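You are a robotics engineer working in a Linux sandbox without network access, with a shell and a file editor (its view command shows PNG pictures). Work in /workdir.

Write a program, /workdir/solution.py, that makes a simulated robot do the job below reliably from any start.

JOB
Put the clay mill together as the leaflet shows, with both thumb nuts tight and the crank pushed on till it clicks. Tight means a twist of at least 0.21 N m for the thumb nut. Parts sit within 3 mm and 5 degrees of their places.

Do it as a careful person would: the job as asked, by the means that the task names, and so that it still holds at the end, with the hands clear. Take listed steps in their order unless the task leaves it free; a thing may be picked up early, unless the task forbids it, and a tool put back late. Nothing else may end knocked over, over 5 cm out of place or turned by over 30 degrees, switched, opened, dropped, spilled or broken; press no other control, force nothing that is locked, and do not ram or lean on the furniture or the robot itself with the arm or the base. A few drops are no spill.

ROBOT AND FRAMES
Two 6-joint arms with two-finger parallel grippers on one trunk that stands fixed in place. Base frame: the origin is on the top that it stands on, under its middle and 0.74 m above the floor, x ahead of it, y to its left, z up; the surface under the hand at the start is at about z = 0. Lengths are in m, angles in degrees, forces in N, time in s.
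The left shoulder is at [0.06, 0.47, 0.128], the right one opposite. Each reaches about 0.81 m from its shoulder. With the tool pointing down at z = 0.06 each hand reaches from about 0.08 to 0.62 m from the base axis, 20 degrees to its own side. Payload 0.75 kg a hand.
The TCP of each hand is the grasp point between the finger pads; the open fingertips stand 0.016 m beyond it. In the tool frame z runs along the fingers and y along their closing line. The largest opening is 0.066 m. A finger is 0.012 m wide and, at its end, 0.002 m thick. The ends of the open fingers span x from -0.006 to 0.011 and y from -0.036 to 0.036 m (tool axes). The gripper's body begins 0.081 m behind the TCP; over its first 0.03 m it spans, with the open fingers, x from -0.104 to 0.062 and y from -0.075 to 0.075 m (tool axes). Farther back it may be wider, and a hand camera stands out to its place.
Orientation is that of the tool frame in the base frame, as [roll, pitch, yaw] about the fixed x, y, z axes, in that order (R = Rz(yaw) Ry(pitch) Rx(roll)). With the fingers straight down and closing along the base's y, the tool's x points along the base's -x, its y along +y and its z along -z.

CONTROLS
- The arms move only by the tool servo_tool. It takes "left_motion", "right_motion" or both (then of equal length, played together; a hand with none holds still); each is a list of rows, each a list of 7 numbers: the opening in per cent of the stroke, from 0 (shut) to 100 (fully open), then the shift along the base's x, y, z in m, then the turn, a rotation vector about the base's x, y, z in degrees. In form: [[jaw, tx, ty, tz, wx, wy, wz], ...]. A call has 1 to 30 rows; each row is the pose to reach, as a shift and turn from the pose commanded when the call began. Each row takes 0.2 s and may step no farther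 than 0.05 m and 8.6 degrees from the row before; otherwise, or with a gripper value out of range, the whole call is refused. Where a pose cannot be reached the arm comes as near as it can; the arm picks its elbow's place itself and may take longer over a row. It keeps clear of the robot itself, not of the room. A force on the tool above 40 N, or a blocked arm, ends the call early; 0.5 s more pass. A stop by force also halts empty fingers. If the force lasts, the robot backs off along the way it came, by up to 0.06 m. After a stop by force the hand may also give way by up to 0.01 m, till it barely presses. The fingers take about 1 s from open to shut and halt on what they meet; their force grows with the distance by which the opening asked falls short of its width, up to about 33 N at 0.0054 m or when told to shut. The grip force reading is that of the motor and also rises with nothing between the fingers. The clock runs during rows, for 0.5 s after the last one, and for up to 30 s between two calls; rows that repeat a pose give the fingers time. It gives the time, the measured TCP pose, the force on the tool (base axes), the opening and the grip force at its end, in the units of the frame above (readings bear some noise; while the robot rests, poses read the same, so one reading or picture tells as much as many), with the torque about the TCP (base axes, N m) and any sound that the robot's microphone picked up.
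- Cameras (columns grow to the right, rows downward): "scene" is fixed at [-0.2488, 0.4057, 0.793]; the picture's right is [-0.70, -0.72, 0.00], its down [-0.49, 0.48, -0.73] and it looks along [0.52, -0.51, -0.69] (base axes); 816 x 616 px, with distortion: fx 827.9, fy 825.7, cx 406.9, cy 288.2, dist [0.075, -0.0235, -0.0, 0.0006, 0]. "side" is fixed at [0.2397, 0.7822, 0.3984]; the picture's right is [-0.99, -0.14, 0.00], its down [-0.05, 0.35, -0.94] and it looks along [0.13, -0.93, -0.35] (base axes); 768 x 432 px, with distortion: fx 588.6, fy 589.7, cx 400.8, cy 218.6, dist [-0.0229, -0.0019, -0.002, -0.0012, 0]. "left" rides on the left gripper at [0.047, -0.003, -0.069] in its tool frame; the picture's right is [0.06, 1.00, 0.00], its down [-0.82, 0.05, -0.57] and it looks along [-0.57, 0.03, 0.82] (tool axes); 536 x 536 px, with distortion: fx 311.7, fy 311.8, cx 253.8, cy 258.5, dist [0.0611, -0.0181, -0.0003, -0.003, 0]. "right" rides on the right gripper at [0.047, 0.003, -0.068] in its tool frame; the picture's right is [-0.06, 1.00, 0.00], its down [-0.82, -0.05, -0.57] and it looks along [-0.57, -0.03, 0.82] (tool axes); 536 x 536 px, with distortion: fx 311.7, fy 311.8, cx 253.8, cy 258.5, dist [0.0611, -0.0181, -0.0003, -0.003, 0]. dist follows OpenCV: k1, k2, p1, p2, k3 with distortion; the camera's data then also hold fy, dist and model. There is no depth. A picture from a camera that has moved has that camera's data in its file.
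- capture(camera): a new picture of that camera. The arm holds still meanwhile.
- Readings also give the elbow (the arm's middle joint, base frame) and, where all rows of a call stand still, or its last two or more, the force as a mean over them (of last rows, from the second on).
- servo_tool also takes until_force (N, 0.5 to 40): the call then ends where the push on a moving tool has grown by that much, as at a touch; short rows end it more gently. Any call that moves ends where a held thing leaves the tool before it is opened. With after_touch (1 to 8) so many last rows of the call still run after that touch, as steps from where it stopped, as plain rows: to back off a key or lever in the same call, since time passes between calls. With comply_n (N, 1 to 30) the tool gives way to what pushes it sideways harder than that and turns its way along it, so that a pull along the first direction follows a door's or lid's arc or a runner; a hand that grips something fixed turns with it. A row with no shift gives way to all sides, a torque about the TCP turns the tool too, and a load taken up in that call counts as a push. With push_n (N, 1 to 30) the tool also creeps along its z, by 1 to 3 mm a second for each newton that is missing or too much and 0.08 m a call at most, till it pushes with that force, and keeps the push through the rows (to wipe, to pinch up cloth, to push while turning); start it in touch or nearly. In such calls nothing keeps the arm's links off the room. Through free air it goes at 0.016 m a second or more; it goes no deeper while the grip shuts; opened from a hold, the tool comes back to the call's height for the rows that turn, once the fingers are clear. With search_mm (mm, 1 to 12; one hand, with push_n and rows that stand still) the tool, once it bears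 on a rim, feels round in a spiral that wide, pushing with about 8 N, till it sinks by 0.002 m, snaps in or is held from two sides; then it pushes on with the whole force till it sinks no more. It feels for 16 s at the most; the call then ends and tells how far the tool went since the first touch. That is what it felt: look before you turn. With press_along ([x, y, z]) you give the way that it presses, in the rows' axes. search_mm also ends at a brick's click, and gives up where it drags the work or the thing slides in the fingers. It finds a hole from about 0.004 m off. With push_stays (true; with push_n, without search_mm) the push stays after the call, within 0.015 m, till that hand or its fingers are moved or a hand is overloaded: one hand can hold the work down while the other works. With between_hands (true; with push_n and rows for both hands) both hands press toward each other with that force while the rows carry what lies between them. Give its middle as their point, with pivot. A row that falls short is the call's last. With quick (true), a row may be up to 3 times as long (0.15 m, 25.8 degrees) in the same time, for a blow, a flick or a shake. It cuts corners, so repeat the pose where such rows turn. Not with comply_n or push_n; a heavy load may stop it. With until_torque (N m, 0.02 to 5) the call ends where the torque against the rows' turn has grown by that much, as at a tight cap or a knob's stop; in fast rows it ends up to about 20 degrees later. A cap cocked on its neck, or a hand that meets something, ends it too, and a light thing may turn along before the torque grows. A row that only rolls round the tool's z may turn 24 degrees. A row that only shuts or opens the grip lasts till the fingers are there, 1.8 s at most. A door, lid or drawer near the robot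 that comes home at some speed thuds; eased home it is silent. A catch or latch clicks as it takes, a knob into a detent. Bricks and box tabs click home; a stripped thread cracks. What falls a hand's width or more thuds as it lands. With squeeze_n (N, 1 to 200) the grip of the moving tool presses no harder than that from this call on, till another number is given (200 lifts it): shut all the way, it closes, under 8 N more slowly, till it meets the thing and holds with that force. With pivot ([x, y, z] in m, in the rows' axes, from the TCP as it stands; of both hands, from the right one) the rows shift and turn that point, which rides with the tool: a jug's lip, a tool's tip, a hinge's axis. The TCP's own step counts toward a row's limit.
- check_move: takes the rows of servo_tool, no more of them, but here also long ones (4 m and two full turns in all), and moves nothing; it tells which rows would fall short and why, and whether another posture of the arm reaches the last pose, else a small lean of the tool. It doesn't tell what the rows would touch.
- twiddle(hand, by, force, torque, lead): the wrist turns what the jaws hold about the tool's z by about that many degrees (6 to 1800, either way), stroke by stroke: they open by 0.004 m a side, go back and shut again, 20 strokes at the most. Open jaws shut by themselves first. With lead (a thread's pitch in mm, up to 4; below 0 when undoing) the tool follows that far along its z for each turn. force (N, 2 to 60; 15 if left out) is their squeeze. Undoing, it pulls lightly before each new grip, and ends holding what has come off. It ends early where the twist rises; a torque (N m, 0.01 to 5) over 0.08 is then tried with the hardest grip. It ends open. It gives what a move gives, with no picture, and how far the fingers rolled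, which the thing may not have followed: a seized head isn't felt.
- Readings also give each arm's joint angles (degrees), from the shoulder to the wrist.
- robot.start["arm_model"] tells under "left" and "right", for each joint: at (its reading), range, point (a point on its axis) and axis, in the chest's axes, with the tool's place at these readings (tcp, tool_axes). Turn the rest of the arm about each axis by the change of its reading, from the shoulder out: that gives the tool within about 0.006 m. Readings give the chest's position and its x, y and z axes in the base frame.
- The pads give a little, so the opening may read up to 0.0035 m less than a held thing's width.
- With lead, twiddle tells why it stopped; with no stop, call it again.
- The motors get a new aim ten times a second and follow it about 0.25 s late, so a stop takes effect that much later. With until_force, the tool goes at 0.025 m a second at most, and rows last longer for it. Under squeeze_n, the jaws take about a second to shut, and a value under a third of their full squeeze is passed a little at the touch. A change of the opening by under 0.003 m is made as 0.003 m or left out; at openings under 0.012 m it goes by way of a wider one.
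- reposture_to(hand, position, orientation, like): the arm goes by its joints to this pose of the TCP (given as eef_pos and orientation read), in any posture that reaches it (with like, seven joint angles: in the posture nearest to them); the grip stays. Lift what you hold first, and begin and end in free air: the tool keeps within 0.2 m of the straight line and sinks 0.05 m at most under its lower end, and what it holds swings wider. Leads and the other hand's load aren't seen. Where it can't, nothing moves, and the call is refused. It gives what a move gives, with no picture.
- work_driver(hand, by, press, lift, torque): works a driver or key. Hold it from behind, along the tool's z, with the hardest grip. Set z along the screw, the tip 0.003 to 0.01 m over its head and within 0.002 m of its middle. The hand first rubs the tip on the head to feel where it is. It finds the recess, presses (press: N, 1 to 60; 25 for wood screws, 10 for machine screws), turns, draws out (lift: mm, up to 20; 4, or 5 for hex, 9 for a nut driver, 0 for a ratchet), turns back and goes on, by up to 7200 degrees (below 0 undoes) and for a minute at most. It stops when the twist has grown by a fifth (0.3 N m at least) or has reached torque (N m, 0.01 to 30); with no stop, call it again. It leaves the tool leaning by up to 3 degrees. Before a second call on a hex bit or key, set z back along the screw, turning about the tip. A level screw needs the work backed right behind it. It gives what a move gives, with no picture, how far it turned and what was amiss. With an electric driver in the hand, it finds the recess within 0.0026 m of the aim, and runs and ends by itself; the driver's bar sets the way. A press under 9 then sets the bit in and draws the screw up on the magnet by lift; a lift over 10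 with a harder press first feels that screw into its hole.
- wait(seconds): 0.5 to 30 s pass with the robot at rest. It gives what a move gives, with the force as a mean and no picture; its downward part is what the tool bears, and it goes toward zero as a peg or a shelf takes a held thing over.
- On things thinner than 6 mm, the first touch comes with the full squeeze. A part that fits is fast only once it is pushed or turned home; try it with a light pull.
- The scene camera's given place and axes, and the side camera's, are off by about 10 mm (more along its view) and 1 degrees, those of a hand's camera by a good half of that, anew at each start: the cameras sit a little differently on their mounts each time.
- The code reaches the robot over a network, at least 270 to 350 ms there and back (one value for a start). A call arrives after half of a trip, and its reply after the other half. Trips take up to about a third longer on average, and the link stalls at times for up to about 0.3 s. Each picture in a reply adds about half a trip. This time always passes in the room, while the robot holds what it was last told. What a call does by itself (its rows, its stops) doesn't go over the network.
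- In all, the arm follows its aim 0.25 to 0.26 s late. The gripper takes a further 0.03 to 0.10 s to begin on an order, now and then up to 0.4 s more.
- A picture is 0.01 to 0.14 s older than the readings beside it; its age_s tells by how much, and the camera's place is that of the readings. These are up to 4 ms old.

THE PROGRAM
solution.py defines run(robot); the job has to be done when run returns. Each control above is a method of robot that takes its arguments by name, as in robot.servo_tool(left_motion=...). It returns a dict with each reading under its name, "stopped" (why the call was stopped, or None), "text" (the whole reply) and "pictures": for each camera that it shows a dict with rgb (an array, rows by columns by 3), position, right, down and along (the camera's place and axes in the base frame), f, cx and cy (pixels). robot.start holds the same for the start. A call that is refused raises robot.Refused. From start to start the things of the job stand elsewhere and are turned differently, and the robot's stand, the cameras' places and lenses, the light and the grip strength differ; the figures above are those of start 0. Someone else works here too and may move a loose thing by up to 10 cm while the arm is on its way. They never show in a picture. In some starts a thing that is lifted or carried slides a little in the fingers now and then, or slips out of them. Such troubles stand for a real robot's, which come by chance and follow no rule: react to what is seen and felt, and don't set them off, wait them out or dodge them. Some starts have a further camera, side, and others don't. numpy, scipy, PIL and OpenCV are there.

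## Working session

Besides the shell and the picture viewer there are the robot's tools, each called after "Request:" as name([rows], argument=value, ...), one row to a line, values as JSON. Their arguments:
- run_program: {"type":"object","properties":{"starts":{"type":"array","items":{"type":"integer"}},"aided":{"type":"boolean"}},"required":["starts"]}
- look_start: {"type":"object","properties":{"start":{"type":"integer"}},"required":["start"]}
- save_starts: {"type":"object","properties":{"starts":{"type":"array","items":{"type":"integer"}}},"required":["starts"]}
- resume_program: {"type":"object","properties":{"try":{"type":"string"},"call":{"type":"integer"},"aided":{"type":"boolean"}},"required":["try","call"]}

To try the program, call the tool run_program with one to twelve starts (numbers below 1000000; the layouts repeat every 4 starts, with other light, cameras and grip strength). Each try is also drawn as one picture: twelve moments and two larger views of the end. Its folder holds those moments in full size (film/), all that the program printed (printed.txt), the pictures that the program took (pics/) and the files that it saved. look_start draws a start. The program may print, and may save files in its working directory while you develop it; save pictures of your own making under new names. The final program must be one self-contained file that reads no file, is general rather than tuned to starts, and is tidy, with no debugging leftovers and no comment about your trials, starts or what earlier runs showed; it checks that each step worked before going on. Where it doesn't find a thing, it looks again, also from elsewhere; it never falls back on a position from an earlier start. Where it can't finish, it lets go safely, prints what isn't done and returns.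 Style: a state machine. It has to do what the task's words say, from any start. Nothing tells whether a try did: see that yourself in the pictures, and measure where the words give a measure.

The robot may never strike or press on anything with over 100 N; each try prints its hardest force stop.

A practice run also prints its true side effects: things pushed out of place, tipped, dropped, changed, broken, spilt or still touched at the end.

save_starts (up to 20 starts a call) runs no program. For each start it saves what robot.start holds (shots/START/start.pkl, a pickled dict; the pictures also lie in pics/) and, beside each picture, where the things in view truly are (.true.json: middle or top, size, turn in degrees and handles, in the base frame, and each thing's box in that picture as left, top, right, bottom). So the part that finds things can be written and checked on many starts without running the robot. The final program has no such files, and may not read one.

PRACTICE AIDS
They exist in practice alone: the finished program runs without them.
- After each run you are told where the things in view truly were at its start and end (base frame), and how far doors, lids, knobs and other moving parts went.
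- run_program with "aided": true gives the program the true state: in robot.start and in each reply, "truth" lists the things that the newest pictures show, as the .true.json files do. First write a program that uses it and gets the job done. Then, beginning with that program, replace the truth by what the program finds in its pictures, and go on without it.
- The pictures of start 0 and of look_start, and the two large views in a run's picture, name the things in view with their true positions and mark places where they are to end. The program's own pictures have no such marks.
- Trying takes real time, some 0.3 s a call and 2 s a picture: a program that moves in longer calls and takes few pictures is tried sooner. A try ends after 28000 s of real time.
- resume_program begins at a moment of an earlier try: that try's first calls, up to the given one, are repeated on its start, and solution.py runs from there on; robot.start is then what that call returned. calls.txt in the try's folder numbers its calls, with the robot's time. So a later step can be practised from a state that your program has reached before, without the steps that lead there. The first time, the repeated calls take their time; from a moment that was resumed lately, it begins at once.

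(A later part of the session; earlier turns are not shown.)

View /workdir/v/l0.png

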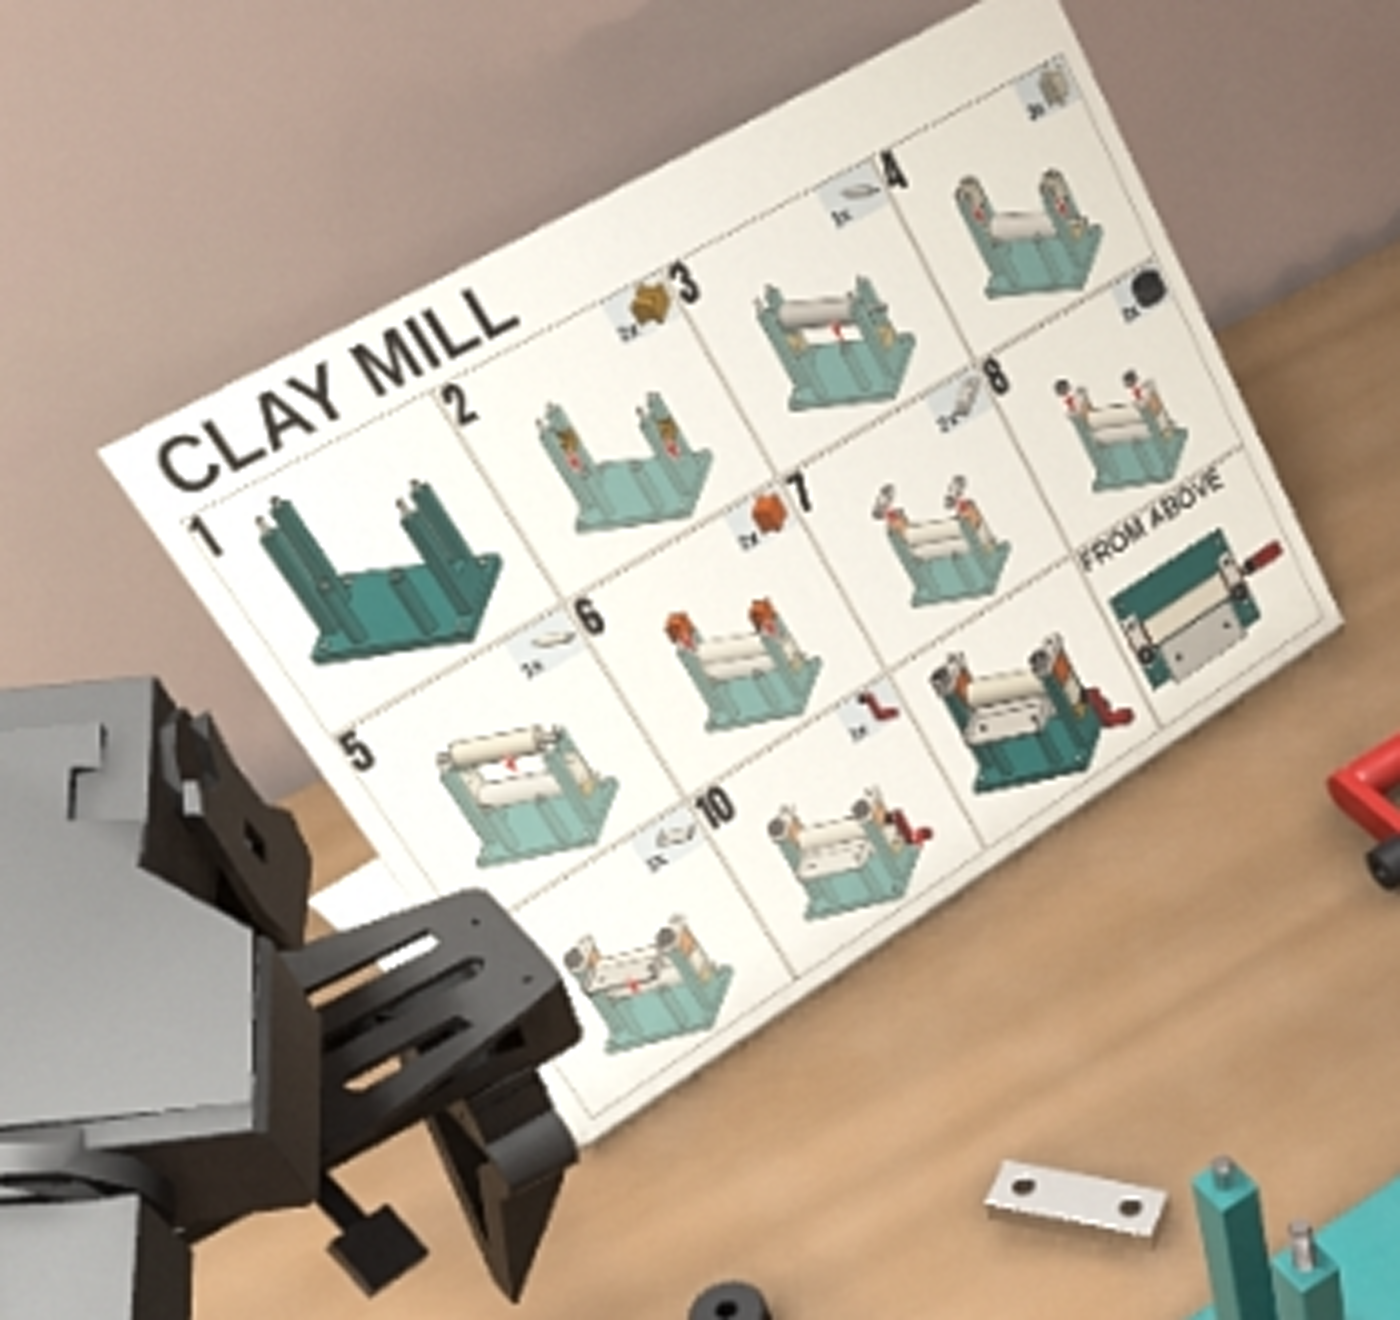

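```bash
cd /workdir; cat > xlib.py <<'E'
import numpy as np, os, sys, time, pickle
from scipy.spatial.transform import Rotation as Rot
np.set_printoptions(precision=4,suppress=True,linewidth=200)
DOWN=np.diag([-1.,1,-1])
def rz(a): return Rot.from_euler('z',a,degrees=True).as_matrix()
def ry(a): return Rot.from_euler('y',a,degrees=True).as_matrix()
def rx(a): return Rot.from_euler('x',a,degrees=True).as_matrix()
def rv(R): return Rot.from_matrix(R).as_rotvec(degrees=True)
def mat(v): return Rot.from_rotvec(v,degrees=True).as_matrix()
CAMP=np.array([0.047,0,-0.0685]); CAMA=np.array([-0.57,0,0.82])
class Arm:
    def __init__(s,robot,side):
        s.r=robot;s.side=side;s.read(robot.start);s.cp=s.p.copy();s.cR=s.R.copy();s.jaw=100
    def read(s,d):
        s.d=d;s.p=np.array(d[s.side+'_eef_pos']);s.R=Rot.from_euler('xyz',d[s.side+'_orientation'],degrees=True).as_matrix()
    def go(s,p,R,jaw=None,step=0.03,astep=7,hold=0,**kw):
        jaw=s.jaw if jaw is None else jaw
        p=np.array(p,float)
        dp=p-s.cp;dr=rv(R@s.cR.T)
        n=int(max(1,np.ceil(np.linalg.norm(dp)/step),np.ceil(np.linalg.norm(dr)/astep)))
        if n+hold>30:
            s.go(s.cp+dp/2,mat(dr/2)@s.cR,jaw,step,astep); return s.go(p,R,jaw,step,astep,hold,**kw)
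        rows=[[jaw,*(dp*min(k,n)/n),*(dr*min(k,n)/n)] for k in range(1,n+1+hold)]
        d=getattr(s.r,'servo_tool')(**{s.side+'_motion':[[float(x) for x in r] for r in rows]},**kw)
        s.read(d);s.cp=p;s.cR=R;s.jaw=jaw
        print(s.side,'t',d['time'],'cmd',p,'err',(s.p-p)*1000,rv(s.R@R.T),'F',d[s.side+'_contact_force'],'w',d[s.side+'_gripper_width'],d['stopped'],list(d['pictures']))
        return d
    def look(s,target,R,dist,**kw):
        p=np.array(target)-R@(CAMP+CAMA*dist)
        s.go(p,R,**kw)
        return s.r.capture(camera=s.side)
E
cat > ex1.py <<'E'
def run(robot):
    print(os.getcwd(),os.listdir('.'),sys.version, os.path.exists('/workdir/xlib.py'))
    L=Arm(robot,'left');Rr=Arm(robot,'right')
    d=L.go([0.30,0.33,0.28],DOWN)
    print(d['text'])
    bl=np.array([0.612,0.142,0]);br=np.array([0.568,-0.255,0]);up=np.array([0.138,-0.015,0.275])
    R=rz(-6)@ry(-28)@DOWN
    Rr.go([0.35,-0.15,0.27],R)
    d=Rr.look((bl+br)/2+up*0.5,R,0.30)
    print(d['text'])
    for j,v in enumerate([0.72,0.44,0.17]):
        us=[0.14,0.38,0.62,0.86]
        for u in (us if j%2==0 else us[::-1]):
            Rr.look(bl+(br-bl)*u+up*v,R,0.135)
    Rr.go([0.42,-0.2,0.26],DOWN)
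    Rr.go([0.3,-0.12,0.26],DOWN)
    robot.capture(camera='right')
E
cat xlib.py ex1.py > solution.py
```

```text
(no output)
```

Request:
run_program(starts=[0], aided=true)

```text
start 0: the program ran to its end; ended at 36 s after 31 calls; force stops 2, the hardest at 59 N; side effects: none; picture: runs/002_start0/film.png
truly, at the start (base frame, m): brass bearing middle [0.176, 0.042, 0.011], turned -87.0 degrees; middle bearing middle [0.275, 0.046, 0.019], turned -86.0 degrees; top bearing middle [0.222, 0.229, 0.016], turned -65.0 degrees; bridge bar middle [0.407, -0.039, 0.006], turned -61.0 degrees; brass bearing middle [0.252, 0.093, 0.011], turned -103.0 degrees; middle bearing middle [0.202, 0.146, 0.019], turned -111.0 degrees; top bearing middle [0.36, 0.093, 0.016], turned -87.0 degrees; bridge bar middle [0.446, 0.063, 0.006], turned -116.0 degrees; drive roller middle [0.224, -0.4, 0.026], turned 33.0 degrees; top roller middle [0.286, -0.347, 0.026], turned -147.0 degrees; feed guide middle [0.405, -0.466, 0.009], turned -87.0 degrees; thumb nut middle [0.362, 0.146, 0.007], turned -82.0 degrees; thumb nut middle [0.507, 0.219, 0.007], turned -103.0 degrees; crank middle [0.435, -0.275, 0.01], turned 6.0 degrees; roller rest middle [0.252, -0.369, 0.014], turned -57.0 degrees; pegged heart middle [0.284, 0.401, 0.016], turned -92.0 degrees
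truly, at the end (base frame, m): brass bearing middle [0.176, 0.042, 0.011], turned -87.0 degrees; middle bearing middle [0.275, 0.046, 0.019], turned -86.0 degrees; top bearing middle [0.222, 0.229, 0.016], turned -65.0 degrees; bridge bar middle [0.407, -0.039, 0.006], turned -61.0 degrees; brass bearing middle [0.252, 0.093, 0.011], turned -103.0 degrees; middle bearing middle [0.202, 0.146, 0.019], turned -111.0 degrees; top bearing middle [0.36, 0.093, 0.016], turned -87.0 degrees; bridge bar middle [0.446, 0.063, 0.006], turned -116.0 degrees; drive roller middle [0.224, -0.4, 0.026], turned 33.0 degrees; top roller middle [0.286, -0.347, 0.026], turned -147.0 degrees; feed guide middle [0.405, -0.466, 0.009], turned -87.0 degrees; thumb nut middle [0.362, 0.146, 0.007], turned -82.0 degrees; thumb nut middle [0.507, 0.219, 0.007], turned -103.0 degrees; crank middle [0.435, -0.275, 0.01], turned 6.0 degrees; pegged heart middle [0.284, 0.401, 0.016], turned -92.0 degrees; pegged star middle [0.343, 0.401, 0.016], turned -97.0 degrees
.2 cmd [ 0.35 -0.15  0.27] err [-0.5  1.2 -3.1] [-0.5673  0.5586  0.3741] F [2.9, 3.6, 2.5] w 0.0659 None []
right t 6.2 cmd [ 0.4672 -0.0438  0.236 ] err [-4.0396  1.5452 -4.1087] [-0.4298  0.1426  0.5656] F [-3.3, -4.7, -1.0] w 0.0659 None []
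taken
right t 7.7 cmd [0.6592 0.0805 0.2212] err [-195.0974 -122.0551   16.4003] [ 0.4753 -0.5509  0.684 ] F [-0.3, -0.2, 1.6] w 0.0659 None []
right t 9.9 cmd [ 0.6486 -0.0148  0.2212] err [-192.2374 -124.9751    1.0003] [-1.2465  0.9237  0.305 ] F [5.1, 4.8, 2.2] w 0.0659 None []
right t 12.0 cmd [ 0.6381 -0.1101  0.2212] err [-192.3774 -123.4951    8.0003] [-0.4696  0.6494  0.4211] F [4.2, 3.3, 1.6] w 0.0659 None []
right t 14.1 cmd [ 0.6275 -0.2054  0.2212] err [-191.7174 -124.0151   12.2003] [-0.2047  0.6234  0.4605] F [4.5, 2.0, 2.1] w 0.0659 None []
right t 16.0 cmd [ 0.5889 -0.2012  0.1442] err [-192.4774 -125.6151   13.3003] [-0.0168  0.7054  0.2536] F [4.1, 2.6, 1.6] w 0.0659 None []
right t 18.1 cmd [ 0.5994 -0.1059  0.1442] err [-197.0374 -128.2951   13.6003] [0.0199 0.199  0.6   ] F [-2.6, -3.5, -0.4] w 0.0659 None []
right t 20.1 cmd [ 0.61   -0.0106  0.1442] err [-196.9974 -128.3751   12.1003] [-0.1562  0.2164  0.6064] F [-2.9, -4.4, -0.6] w 0.0659 None []
right t 22.2 cmd [0.6206 0.0847 0.1442] err [-195.8574 -128.4551   11.4003] [-0.3612 -0.0644  0.4119] F [-3.6, -6.1, -2.1] w 0.0659 None []
right t 24.1 cmd [0.5833 0.0887 0.0699] err [-176.1974 -132.0051   36.0503] [ 2.1371 -1.8949 -1.6986] F [7.7, 4.4, 19.7] w 0.0659 None []
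right t 26.2 cmd [ 0.5727 -0.0066  0.0699] err [-195.5374 -125.7251    7.1503] [-0.8514  0.3834  0.5328] F [3.4, 5.5, -1.0] w 0.0659 None []
right t 28.5 cmd [ 0.5622 -0.1019  0.0699] err [-193.0774  -92.6451   17.9503] [ 3.3279 -1.037  -0.9502] F [-0.1, -0.4, -2.7] w 0.0659 stopped in row 4 (right hand): the force on the tool passed its limit at 50 N (the readings are from after the stop); the commanded pose is now the measured one []
right t 30.3 cmd [ 0.5516 -0.1971  0.0699] err [-181.4174    5.3349   18.8503] [ 6.6423 -1.9254 -1.6775] F [1.8, 2.4, -2.1] w 0.0659 stopped in row 3 (right hand): the force on the tool passed its limit at 59 N (the readings are from after the stop); the commanded pose is now the measured one []
right t 33.2 cmd [ 0.42 -0.2   0.26] err [-176.6    6.1   13.4] [ 4.0664 -0.9602 -4.4694] F [0.4, 0.5, -2.2] w 0.0659 None []
right t 35.0 cmd [ 0.3  -0.12  0.26] err [-179.2    5.5   20.5] [ 4.5526 -1.3714 -4.2494] F [-0.6, -4.1, -2.8] w 0.0659 None []
```

```bash
cd /workdir; ls runs/* runs/002_start0/*/; head -c 3500 runs/002_start0/printed.txt; echo; head -c 2500 runs/002_start0/calls.txt
```

```text
runs/002_start0:
calls.txt
film
film.png
pics
printed.txt
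solution.py

runs/002_start0/film/:
00_0s.png
01_6s.png
02_6s.png
03_12s.png
04_18s.png
05_18s.png
06_24s.png
07_24s.png
08_30s.png
09_35s.png
10_35s.png
11_36s.png

runs/002_start0/pics/:
000_left.json
000_left.png
000_right.json
000_right.png
000_scene.json
000_scene.png
000_side.json
000_side.png
005_right.json
005_right.png
007_right.json
007_right.png
009_right.json
009_right.png
012_right.json
012_right.png
014_right.json
014_right.png
016_right.json
016_right.png
019_right.json
019_right.png
021_right.json
021_right.png
023_right.json
023_right.png
026_right.json
026_right.png
028_right.json
028_right.png
030_right.json
030_right.png
033_right.json
033_right.png
036_right.json
036_right.png
/workdir/runs/002_start0 ['.link', 'solution.py', 'printed.txt', 'pics'] 3.13.15 (main, Aug  5 2026, 12:25:43) [GCC 15.3.0] True
left t 2.3 cmd [0.3  0.33 0.28] err [ 0.  -0.3  2.5] [-0.101   0.3997  0.3003] F [3.5, -2.7, 2.3] w 0.0659 None []
time: 2.3
left_eef_pos: [0.3, 0.3297, 0.2825]
left_orientation: [-179.9, -0.4, -179.7]
left_contact_force: [3.5, -2.7, 2.3]
left_wrist_torque: [0.08, 0.05, 0.02]
left_gripper_width: 0.0659
left_gripper_force: 0.0
left_joint angles: [30.1, -14.4, 0.0, 95.0, 0.3, 99.7, 30.4]
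left_elbow: [0.0449, 0.479, 0.4329]
right_eef_pos: [0.3058, -0.1755, 0.2862]
right_orientation: [-179.3, -0.6, -179.9]
right_contact_force: [0.8, 2.0, 0.9]
right_wrist_torque: [-0.04, 0.02, 0.03]
right_gripper_width: 0.0659
right_gripper_force: 0.0
right_joint angles: [50.1, 6.8, 0.0, 70.3, 0.1, 103.9, 49.9]
right_elbow: [0.121, -0.397, 0.419]
left joints allow a turn about the tool's z of: [200.0, -140.0]
chest position: [0.0, 0.0001, 0.1282]
chest axes: [[1.0, 0.0, 0.0], [0.0, 1.0, 0.0], [0.0, 0.0, 1.0]]
right t 4.2 cmd [ 0.35 -0.15  0.27] err [-0.5  1.2 -3.1] [-0.5673  0.5586  0.3741] F [2.9, 3.6, 2.5] w 0.0659 None []
right t 6.2 cmd [ 0.4672 -0.0438  0.236 ] err [-4.0396  1.5452 -4.1087] [-0.4298  0.1426  0.5656] F [-3.3, -4.7, -1.0] w 0.0659 None []
taken
right t 7.7 cmd [0.6592 0.0805 0.2212] err [-195.0974 -122.0551   16.4003] [ 0.4753 -0.5509  0.684 ] F [-0.3, -0.2, 1.6] w 0.0659 None []
right t 9.9 cmd [ 0.6486 -0.0148  0.2212] err [-192.2374 -124.9751    1.0003] [-1.2465  0.9237  0.305 ] F [5.1, 4.8, 2.2] w 0.0659 None []
right t 12.0 cmd [ 0.6381 -0.1101  0.2212] err [-192.3774 -123.4951    8.0003] [-0.4696  0.6494  0.4211] F [4.2, 3.3, 1.6] w 0.0659 None []
right t 14.1 cmd [ 0.6275 -0.2054  0.2212] err [-191.7174 -124.0151   12.2003] [-0.2047  0.6234  0.4605] F [4.5, 2.0, 2.1] w 0.0659 None []
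right t 16.0 cmd [ 0.5889 -0.2012  0.1442] err [-192.4774 -125.6151   13.3003] [-0.0168  0.7054  0.2536] F [4.1, 2.6, 1.6] w 0.0659 None []
right t 18.1 cmd [ 0.5994 -0.1059  0.1442] err [-197.0374 -128.2951   13.6003] [0.0199 0.199  0.6   ] F [-2.6, -3.5, -0.4] w 0.0659 None []
right t 20.1 cmd [ 0.61   -0.0106  0.1442] err [-196.9974 -128.3751   12.1003] [-0.1562  0.2164  0.6064] F [-2.9, -4.4, -0.6] w 0.0659 None []
right t 22.2 cmd [0.6206 0.0847 0.1442] err [-195.8574 -128.4551   11.4003] [-0.3612 -0.0644  0.4119] F [-3.6, -6.1, -2.1] w 0.0659 None []
right t 24.1 cmd [0.5833 0.0887 0.0699] err [-176.1974 -132.0051   36.0503] [ 2.1371 -1.8949 -1.6986] F [7.7, 4.4, 19.7] w 0.0659 None []
right t 26.2 cmd [ 0.5727 -0.0066  0.0699] err [-195.5374 -125.7251    7.1503] [-0.8514  0.3834  0.5328] F [3.4, 5.5, -1.0] w 0.0659 None []
right t 28.5 cmd [ 0.5622 -0.1019  0.0699] err [-193.0774  -92.6451   17.9503] [ 3.3279 -1.037  -0.9502] F [-0.1, -0.4, -2.7] w 0.0659 stopped in row 4 (right hand): the force on the tool passed its limit at 50 N (the readings are from after the stop); the commanded pose is now the measured one []
right t 30.3 cmd [ 0.5516 -0.1971  0.0699] err [-181.4174    5.3349   18.8503] [ 6.6423 -1.9254 -1.6775] F [1.8, 2.4, -2.1] w 0.0659 stopped in row 3 (right hand): the force on the tool passed its limit at 59 N (the readings are from after the stop); the commanded pose is now the measured one []
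right t 33.2 cmd [ 0.42 -0.2   0.26] err [-176.6    6.1   13.4] [ 4.0664 -0.9602 -4.4694] F [0.4, 0.5, -2.2] w 0.0659 None []
right t 35.0 cmd [ 0.3  -0.12  0.26] err [-179.2    5.5   20.5] [ 4.5526 -1.3714 -4.2494]
1 2.3 s servo_tool
2 4.2 s servo_tool
3 6.2 s servo_tool
4 6.5 s capture
5 7.7 s servo_tool
6 8.0 s capture
7 9.9 s servo_tool
8 10.2 s capture
9 12.0 s servo_tool
10 12.3 s capture
11 14.1 s servo_tool
12 14.4 s capture
13 16.0 s servo_tool
14 16.3 s capture
15 18.1 s servo_tool
16 18.4 s capture
17 20.1 s servo_tool
18 20.5 s capture
19 22.2 s servo_tool
20 22.6 s capture
21 24.1 s servo_tool
22 24.5 s capture
23 26.2 s servo_tool
24 26.6 s capture
25 28.5 s servo_tool
26 28.9 s capture
27 30.3 s servo_tool
28 30.6 s capture
29 33.2 s servo_tool
30 35.0 s servo_tool
31 35.3 s capture
```

View /workdir/runs/002_start0/film.png

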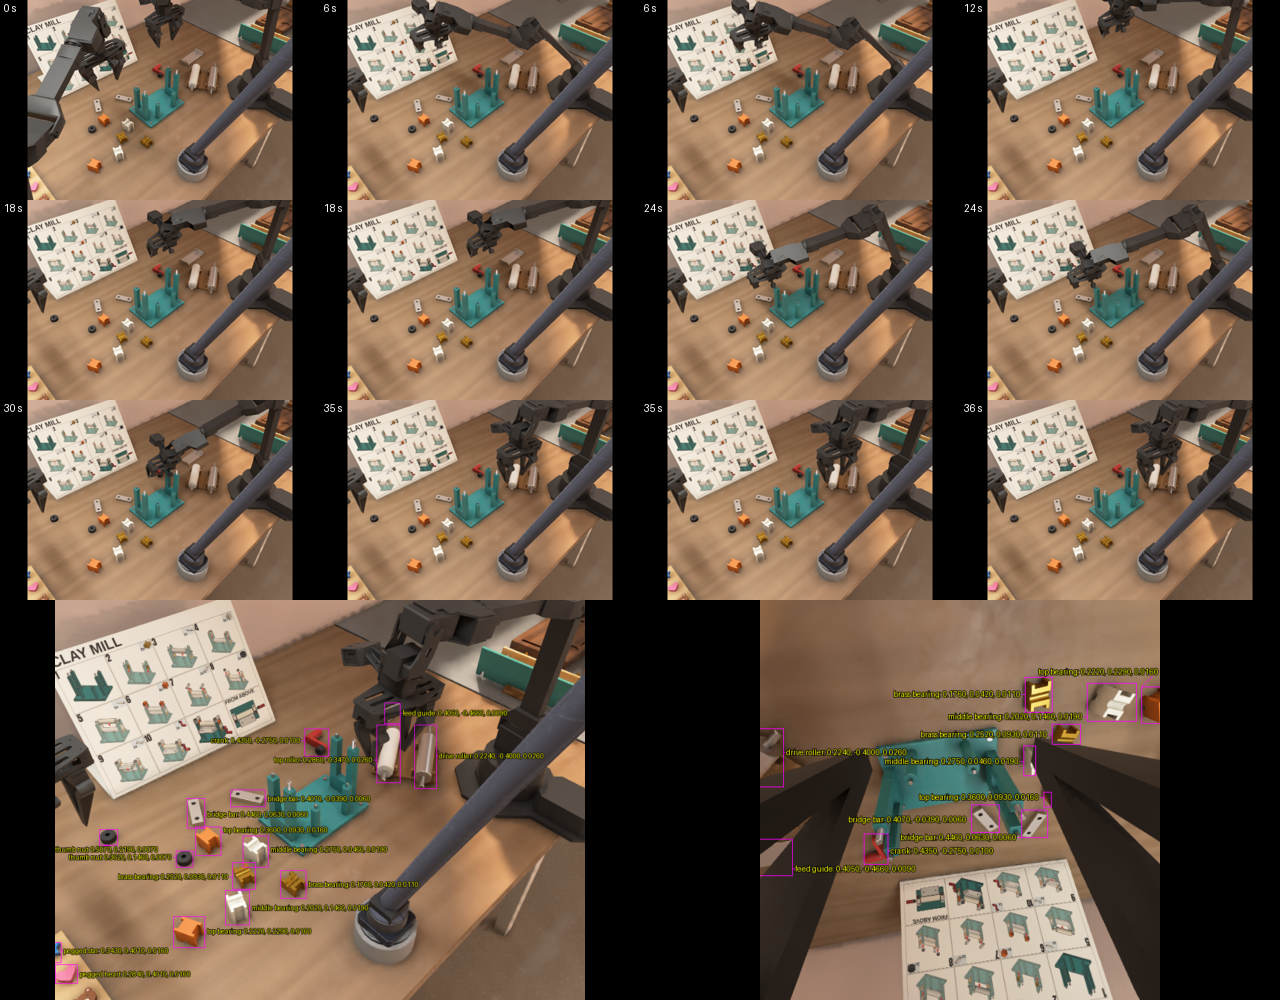

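```bash
cd /workdir; python3 - <<'E'
s=open('xlib.py').read()
s=s.replace("""        return d
    def look""","""        extra=[l for l in d['text'].split('\\n') if not l.startswith(('time','left_','right_','chest'))]
        if extra: print('   ',extra)
        if d['stopped'] or np.linalg.norm(s.p-p)>0.03:
            s.cp=s.p.copy();s.cR=s.R.copy();print('RESYNC')
        return d
    def look""")
open('xlib.py','w').write(s)
E
cat > ex1.py <<'E'
def run(robot):
    L=Arm(robot,'left');Rr=Arm(robot,'right')
    L.go([0.30,0.33,0.28],DOWN)
    bl=np.array([0.612,0.142,0]);br=np.array([0.568,-0.255,0]);up=np.array([0.138,-0.015,0.275])
    R=rz(-6)@ry(-25)@DOWN
    Rr.go([0.45,-0.2,0.27],R)
    for j,v in enumerate([0.72,0.44,0.2]):
        us=[0.62,0.86]
        for u in (us if j%2==0 else us[::-1]):
            Rr.look(bl+(br-bl)*u+up*v,R,0.135)
    Rr.go([0.45,-0.2,0.27],R)
    print(robot.check_move(right_motion=[[100,0.21,0.28,-0.05,0,0,0]]))
    Rr.go([0.3,-0.35,0.27],DOWN)
    L.go([0.45,0.1,0.27],R)
    for j,v in enumerate([0.72,0.44,0.2]):
        us=[0.14,0.38]
        for u in (us if j%2==0 else us[::-1]):
            L.look(bl+(br-bl)*u+up*v,R,0.135)
    L.go([0.45,0.1,0.27],R)
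    L.go([0.30,0.33,0.28],DOWN)
E
cat xlib.py ex1.py > solution.py
```

```text
(no output)
```

Request:
run_program(starts=[0])

```text
start 0: the program ran to its end; ended at 41 s after 32 calls; force stops 0; side effects: none; picture: runs/003_start0/film.png
truly, at the start (base frame, m): brass bearing middle [0.176, 0.042, 0.011], turned -87.0 degrees; middle bearing middle [0.275, 0.046, 0.019], turned -86.0 degrees; top bearing middle [0.222, 0.229, 0.016], turned -65.0 degrees; bridge bar middle [0.407, -0.039, 0.006], turned -61.0 degrees; brass bearing middle [0.252, 0.093, 0.011], turned -103.0 degrees; middle bearing middle [0.202, 0.146, 0.019], turned -111.0 degrees; top bearing middle [0.36, 0.093, 0.016], turned -87.0 degrees; bridge bar middle [0.446, 0.063, 0.006], turned -116.0 degrees; drive roller middle [0.224, -0.4, 0.026], turned 33.0 degrees; top roller middle [0.286, -0.347, 0.026], turned -147.0 degrees; feed guide middle [0.405, -0.466, 0.009], turned -87.0 degrees; thumb nut middle [0.362, 0.146, 0.007], turned -82.0 degrees; thumb nut middle [0.507, 0.219, 0.007], turned -103.0 degrees; crank middle [0.435, -0.275, 0.01], turned 6.0 degrees; roller rest middle [0.252, -0.369, 0.014], turned -57.0 degrees; pegged heart middle [0.284, 0.401, 0.016], turned -92.0 degrees
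truly, at the end (base frame, m): brass bearing middle [0.176, 0.042, 0.011], turned -87.0 degrees; middle bearing middle [0.275, 0.046, 0.019], turned -86.0 degrees; top bearing middle [0.222, 0.229, 0.016], turned -65.0 degrees; bridge bar middle [0.407, -0.039, 0.006], turned -61.0 degrees; brass bearing middle [0.252, 0.093, 0.011], turned -103.0 degrees; middle bearing middle [0.202, 0.146, 0.019], turned -111.0 degrees; top bearing middle [0.36, 0.093, 0.016], turned -87.0 degrees; bridge bar middle [0.446, 0.063, 0.006], turned -116.0 degrees; drive roller middle [0.224, -0.4, 0.026], turned 33.0 degrees; top roller middle [0.286, -0.347, 0.026], turned -147.0 degrees; feed guide middle [0.405, -0.466, 0.009], turned -87.0 degrees; thumb nut middle [0.362, 0.146, 0.007], turned -82.0 degrees; thumb nut middle [0.507, 0.219, 0.007], turned -103.0 degrees; crank middle [0.435, -0.275, 0.01], turned 6.0 degrees; pegged heart middle [0.284, 0.401, 0.016], turned -92.0 degrees; pegged star middle [0.343, 0.401, 0.016], turned -97.0 degrees
.27] err [-1.2  2.2 -1.4] [-0.0363  0.5069 -0.4419] F [-3.6, 5.5, -3.7] w 0.0659 None []
    ["left joints allow a turn about the tool's z of: [210.0, -130.0]"]
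left t 25.8 cmd [0.6605 0.0803 0.2236] err [-143.068    16.0785   29.7112] [-0.2391  0.327  -0.2261] F [-4.1, 2.8, -1.0] w 0.0659 None []
    ['left hand out of reach, approached as far as the arm can: row 3 (row 3: the arm is stretched; short by 0.012 m and 0.0 degrees)', "left joints allow a turn about the tool's z of: [200.0, -140.0]"]
RESYNC
left t 27.3 cmd [ 0.6499 -0.015   0.2236] err [-131.908   110.3585   29.0112] [-0.3397  0.2371 -0.2684] F [-3.5, 2.0, -1.0] w 0.0659 None []
    ['left hand out of reach, approached as far as the arm can: row 1 (row 1: the arm is stretched; short by 0.029 m and 0.0 degrees)', "left joints allow a turn about the tool's z of: [200.0, -140.0]"]
RESYNC
left t 28.8 cmd [ 0.6113 -0.0108  0.1466] err [-92.168  105.3585 102.8112] [-0.3293  0.3366 -0.2681] F [-1.2, 1.9, 0.4] w 0.0659 None []
    ['left hand out of reach, approached as far as the arm can: row 1 (row 1: the arm is stretched; short by 0.025 m and 0.0 degrees)', "left joints allow a turn about the tool's z of: [200.0, -140.0]"]
RESYNC
left t 30.3 cmd [0.6218 0.0845 0.1466] err [-91.728    9.4785  86.6112] [-0.1279  0.5164 -0.1837] F [-2.1, 0.9, 0.8] w 0.0659 None []
    ['left hand out of reach, approached as far as the arm can: row 1 (row 1: the arm is stretched; short by 0.011 m and 0.0 degrees)', "left joints allow a turn about the tool's z of: [200.0, -140.0]"]
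RESYNC
left t 32.8 cmd [0.5887 0.0881 0.0806] err [-2.308   1.1785 -1.3888] [ 0.0425  0.3977 -0.2   ] F [-7.3, 6.0, -0.6] w 0.0659 None []
    ["left joints allow a turn about the tool's z of: [210.0, -140.0]"]
left t 34.6 cmd [ 0.5781 -0.0072  0.0806] err [ 4.652  71.2585 -1.9888] [-0.3605  0.0382 -0.269 ] F [-1.8, 3.3, 0.3] w 0.0659 None []
    ['left hand out of reach, approached as far as the arm can: row 2 (row 2: joint 2 at its end (1 is at the shoulder); short by 0.025 m and 0.0 degrees)', "left joints allow a turn about the tool's z of: [210.0, -140.0]"]
RESYNC
left t 37.6 cmd [0.45 0.1  0.27] err [  2.8  -3.8 -11.7] [ 1.2644  0.6621 -0.3588] F [2.1, -2.4, -1.4] w 0.0659 None []
    ["left joints allow a turn about the tool's z of: [210.0, -130.0]"]
left t 40.4 cmd [0.3  0.33 0.28] err [ 7.5 -1.9  5.6] [ 0.1024 -0.6996  0.4006] F [4.7, -1.9, 1.8] w 0.0659 None []
    ["left joints allow a turn about the tool's z of: [200.0, -140.0]"]
```

```bash
cd /workdir; head -c 5000 runs/003_start0/printed.txt; ls runs/003_start0/pics/*.png; python3 -c "
import cv2,glob,numpy as np
fs=sorted(glob.glob('runs/003_start0/pics/*.png'))[4:]
ims=[cv2.rotate(cv2.imread(f),cv2.ROTATE_180) for f in fs]
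cv2.imwrite('v/a.png',np.vstack([np.hstack(ims[i:i+4]) for i in (0,4,8)]))
"
```

```text
left t 2.3 cmd [0.3  0.33 0.28] err [-0.3 -0.5  2.6] [0.0993 0.4002 0.1997] F [3.5, -2.8, 2.3] w 0.0659 None []
    ["left joints allow a turn about the tool's z of: [200.0, -140.0]"]
right t 4.1 cmd [ 0.45 -0.2   0.27] err [-3.3 -1.1  4. ] [0.5619 0.143  0.4526] F [0.8, -0.3, 1.4] w 0.0659 None []
    ["right joints allow a turn about the tool's z of: [120.0, -220.0]"]
right t 6.1 cmd [ 0.6393 -0.1102  0.2236] err [-81.948  -37.1615  15.9112] [0.1106 0.1897 0.3421] F [-0.6, 0.3, 0.8] w 0.0659 None []
    ['right hand out of reach, approached as far as the arm can: row 5 (row 5: the arm is stretched; short by 0.011 m and 0.0 degrees)', "right joints allow a turn about the tool's z of: [130.0, -210.0]"]
RESYNC
right t 7.6 cmd [ 0.6288 -0.2055  0.2236] err [-60.588   45.3185  12.2112] [-0.1293  0.516   0.1163] F [-2.9, -2.0, 0.2] w 0.0659 None []
    ['right hand out of reach, approached as far as the arm can: row 1 (row 1: the arm is stretched; short by 0.009 m and 0.0 degrees)', "right joints allow a turn about the tool's z of: [130.0, -210.0]"]
RESYNC
right t 9.8 cmd [ 0.5901 -0.2013  0.1466] err [ -1.348   -1.2815 -18.6888] [-0.7487  1.6826  0.19  ] F [6.6, 3.1, 0.0] w 0.0659 None []
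    ["right joints allow a turn about the tool's z of: [130.0, -210.0]"]
right t 11.9 cmd [ 0.6007 -0.106   0.1466] err [ -4.008  -20.2615  -2.3888] [0.4613 0.0525 0.3109] F [-2.6, -2.5, 0.1] w 0.0659 None []
    ['right hand out of reach, approached as far as the arm can: row 4 (row 4: the arm is stretched; short by 0.022 m and 0.0 degrees)', "right joints allow a turn about the tool's z of: [130.0, -210.0]"]
right t 13.8 cmd [ 0.5676 -0.1024  0.0806] err [ -5.088  -24.7615 -19.8888] [-0.8476  1.5929  0.0482] F [8.1, 5.8, -0.7] w 0.0659 None []
    ["right joints allow a turn about the tool's z of: [120.0, -220.0]"]
RESYNC
right t 15.7 cmd [ 0.557  -0.1977  0.0806] err [2.272  3.4185 8.0112] [ 0.3549 -0.9423  0.2149] F [6.7, 4.4, 0.4] w 0.0659 None []
    ["right joints allow a turn about the tool's z of: [120.0, -220.0]"]
right t 18.6 cmd [ 0.45 -0.2   0.27] err [5.7 5.3 9.6] [ 0.4214 -1.1513  0.0588] F [0.7, 0.2, -1.9] w 0.0659 None []
    ["right joints allow a turn about the tool's z of: [120.0, -220.0]"]
{'stopped': None, 'text': 'right hand would fall short: row 1 (row 1: the arm is stretched; short by 0.251 m and 0.0 degrees; no clear posture reaches the last pose from here)', 'right hand would fall short': 'row 1 (row 1: the arm is stretched; short by 0.251 m and 0.0 degrees; no clear posture reaches the last pose from here)', 'pictures': {}}
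right t 21.3 cmd [ 0.3  -0.35  0.27] err [ 5.   6.4 25.1] [ 1.3837 -2.3096 -0.7718] F [3.4, 2.8, 2.1] w 0.0659 None []
    ["right joints allow a turn about the tool's z of: [140.0, -200.0]"]
left t 24.3 cmd [0.45 0.1  0.27] err [-1.2  2.2 -1.4] [-0.0363  0.5069 -0.4419] F [-3.6, 5.5, -3.7] w 0.0659 None []
    ["left joints allow a turn about the tool's z of: [210.0, -130.0]"]
left t 25.8 cmd [0.6605 0.0803 0.2236] err [-143.068    16.0785   29.7112] [-0.2391  0.327  -0.2261] F [-4.1, 2.8, -1.0] w 0.0659 None []
    ['left hand out of reach, approached as far as the arm can: row 3 (row 3: the arm is stretched; short by 0.012 m and 0.0 degrees)', "left joints allow a turn about the tool's z of: [200.0, -140.0]"]
RESYNC
left t 27.3 cmd [ 0.6499 -0.015   0.2236] err [-131.908   110.3585   29.0112] [-0.3397  0.2371 -0.2684] F [-3.5, 2.0, -1.0] w 0.0659 None []
    ['left hand out of reach, approached as far as the arm can: row 1 (row 1: the arm is stretched; short by 0.029 m and 0.0 degrees)', "left joints allow a turn about the tool's z of: [200.0, -140.0]"]
RESYNC
left t 28.8 cmd [ 0.6113 -0.0108  0.1466] err [-92.168  105.3585 102.8112] [-0.3293  0.3366 -0.2681] F [-1.2, 1.9, 0.4] w 0.0659 None []
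    ['left hand out of reach, approached as far as the arm can: row 1 (row 1: the arm is stretched; short by 0.025 m and 0.0 degrees)', "left joints allow a turn about the tool's z of: [200.0, -140.0]"]
RESYNC
left t 30.3 cmd [0.6218 0.0845 0.1466] err [-91.728    9.4785  86.6112] [-0.1279  0.5164 -0.1837] F [-2.1, 0.9, 0.8] w 0.0659 None []
    ['left hand out of reach, approached as far as the arm can: row 1 (row 1: the arm is stretched; short by 0.011 m and 0.0 degrees)', "left joints allow a turn about the tool's z of: [200.0, -140.0]"]
RESYNC
left t 32.8 cmd [0.5887 0.0881 0.0806] err [-2.308   1.1785 -1.3888] [ 0.0425  0.3977 -0.2   ] F [-7.3, 6.0, -0.6] w 0.0659 None []
    ["left joints allow a turn about the tool's z of: [210.0, -140.0]"]
left t 34.6 cmd [ 0.5781 -0.0072  0.0806] err [ 4.652  71.2585 -1.9888] [-0.3605  0.0382 -0.269 ] F [-1.8, 3.3, 0.3] w 0.0659 None []
    ['left hand out of reach, approached as far as the arm can: row 2 (row 2: joint 2 at its end (1 is at the shoulder); short by 0.025 m and 0.0 degrees)', "left joints allow a turn about the tool's z of: [210.0, -140.0]"]
RESYNC
left t 37.6 cmd [0.45 0.1  0.27] err [  2.8  -3.8 -11.7] [ 1.2644  0.6621 -0.3588runs/003_start0/pics/000_left.png
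runs/003_start0/pics/000_right.png
runs/003_start0/pics/000_scene.png
runs/003_start0/pics/000_side.png
runs/003_start0/pics/005_right.png
runs/003_start0/pics/007_right.png
runs/003_start0/pics/009_right.png
runs/003_start0/pics/012_right.png
runs/003_start0/pics/014_right.png
runs/003_start0/pics/016_right.png
runs/003_start0/pics/024_left.png
runs/003_start0/pics/026_left.png
runs/003_start0/pics/028_left.png
runs/003_start0/pics/031_left.png
runs/003_start0/pics/033_left.png
runs/003_start0/pics/035_left.png
```

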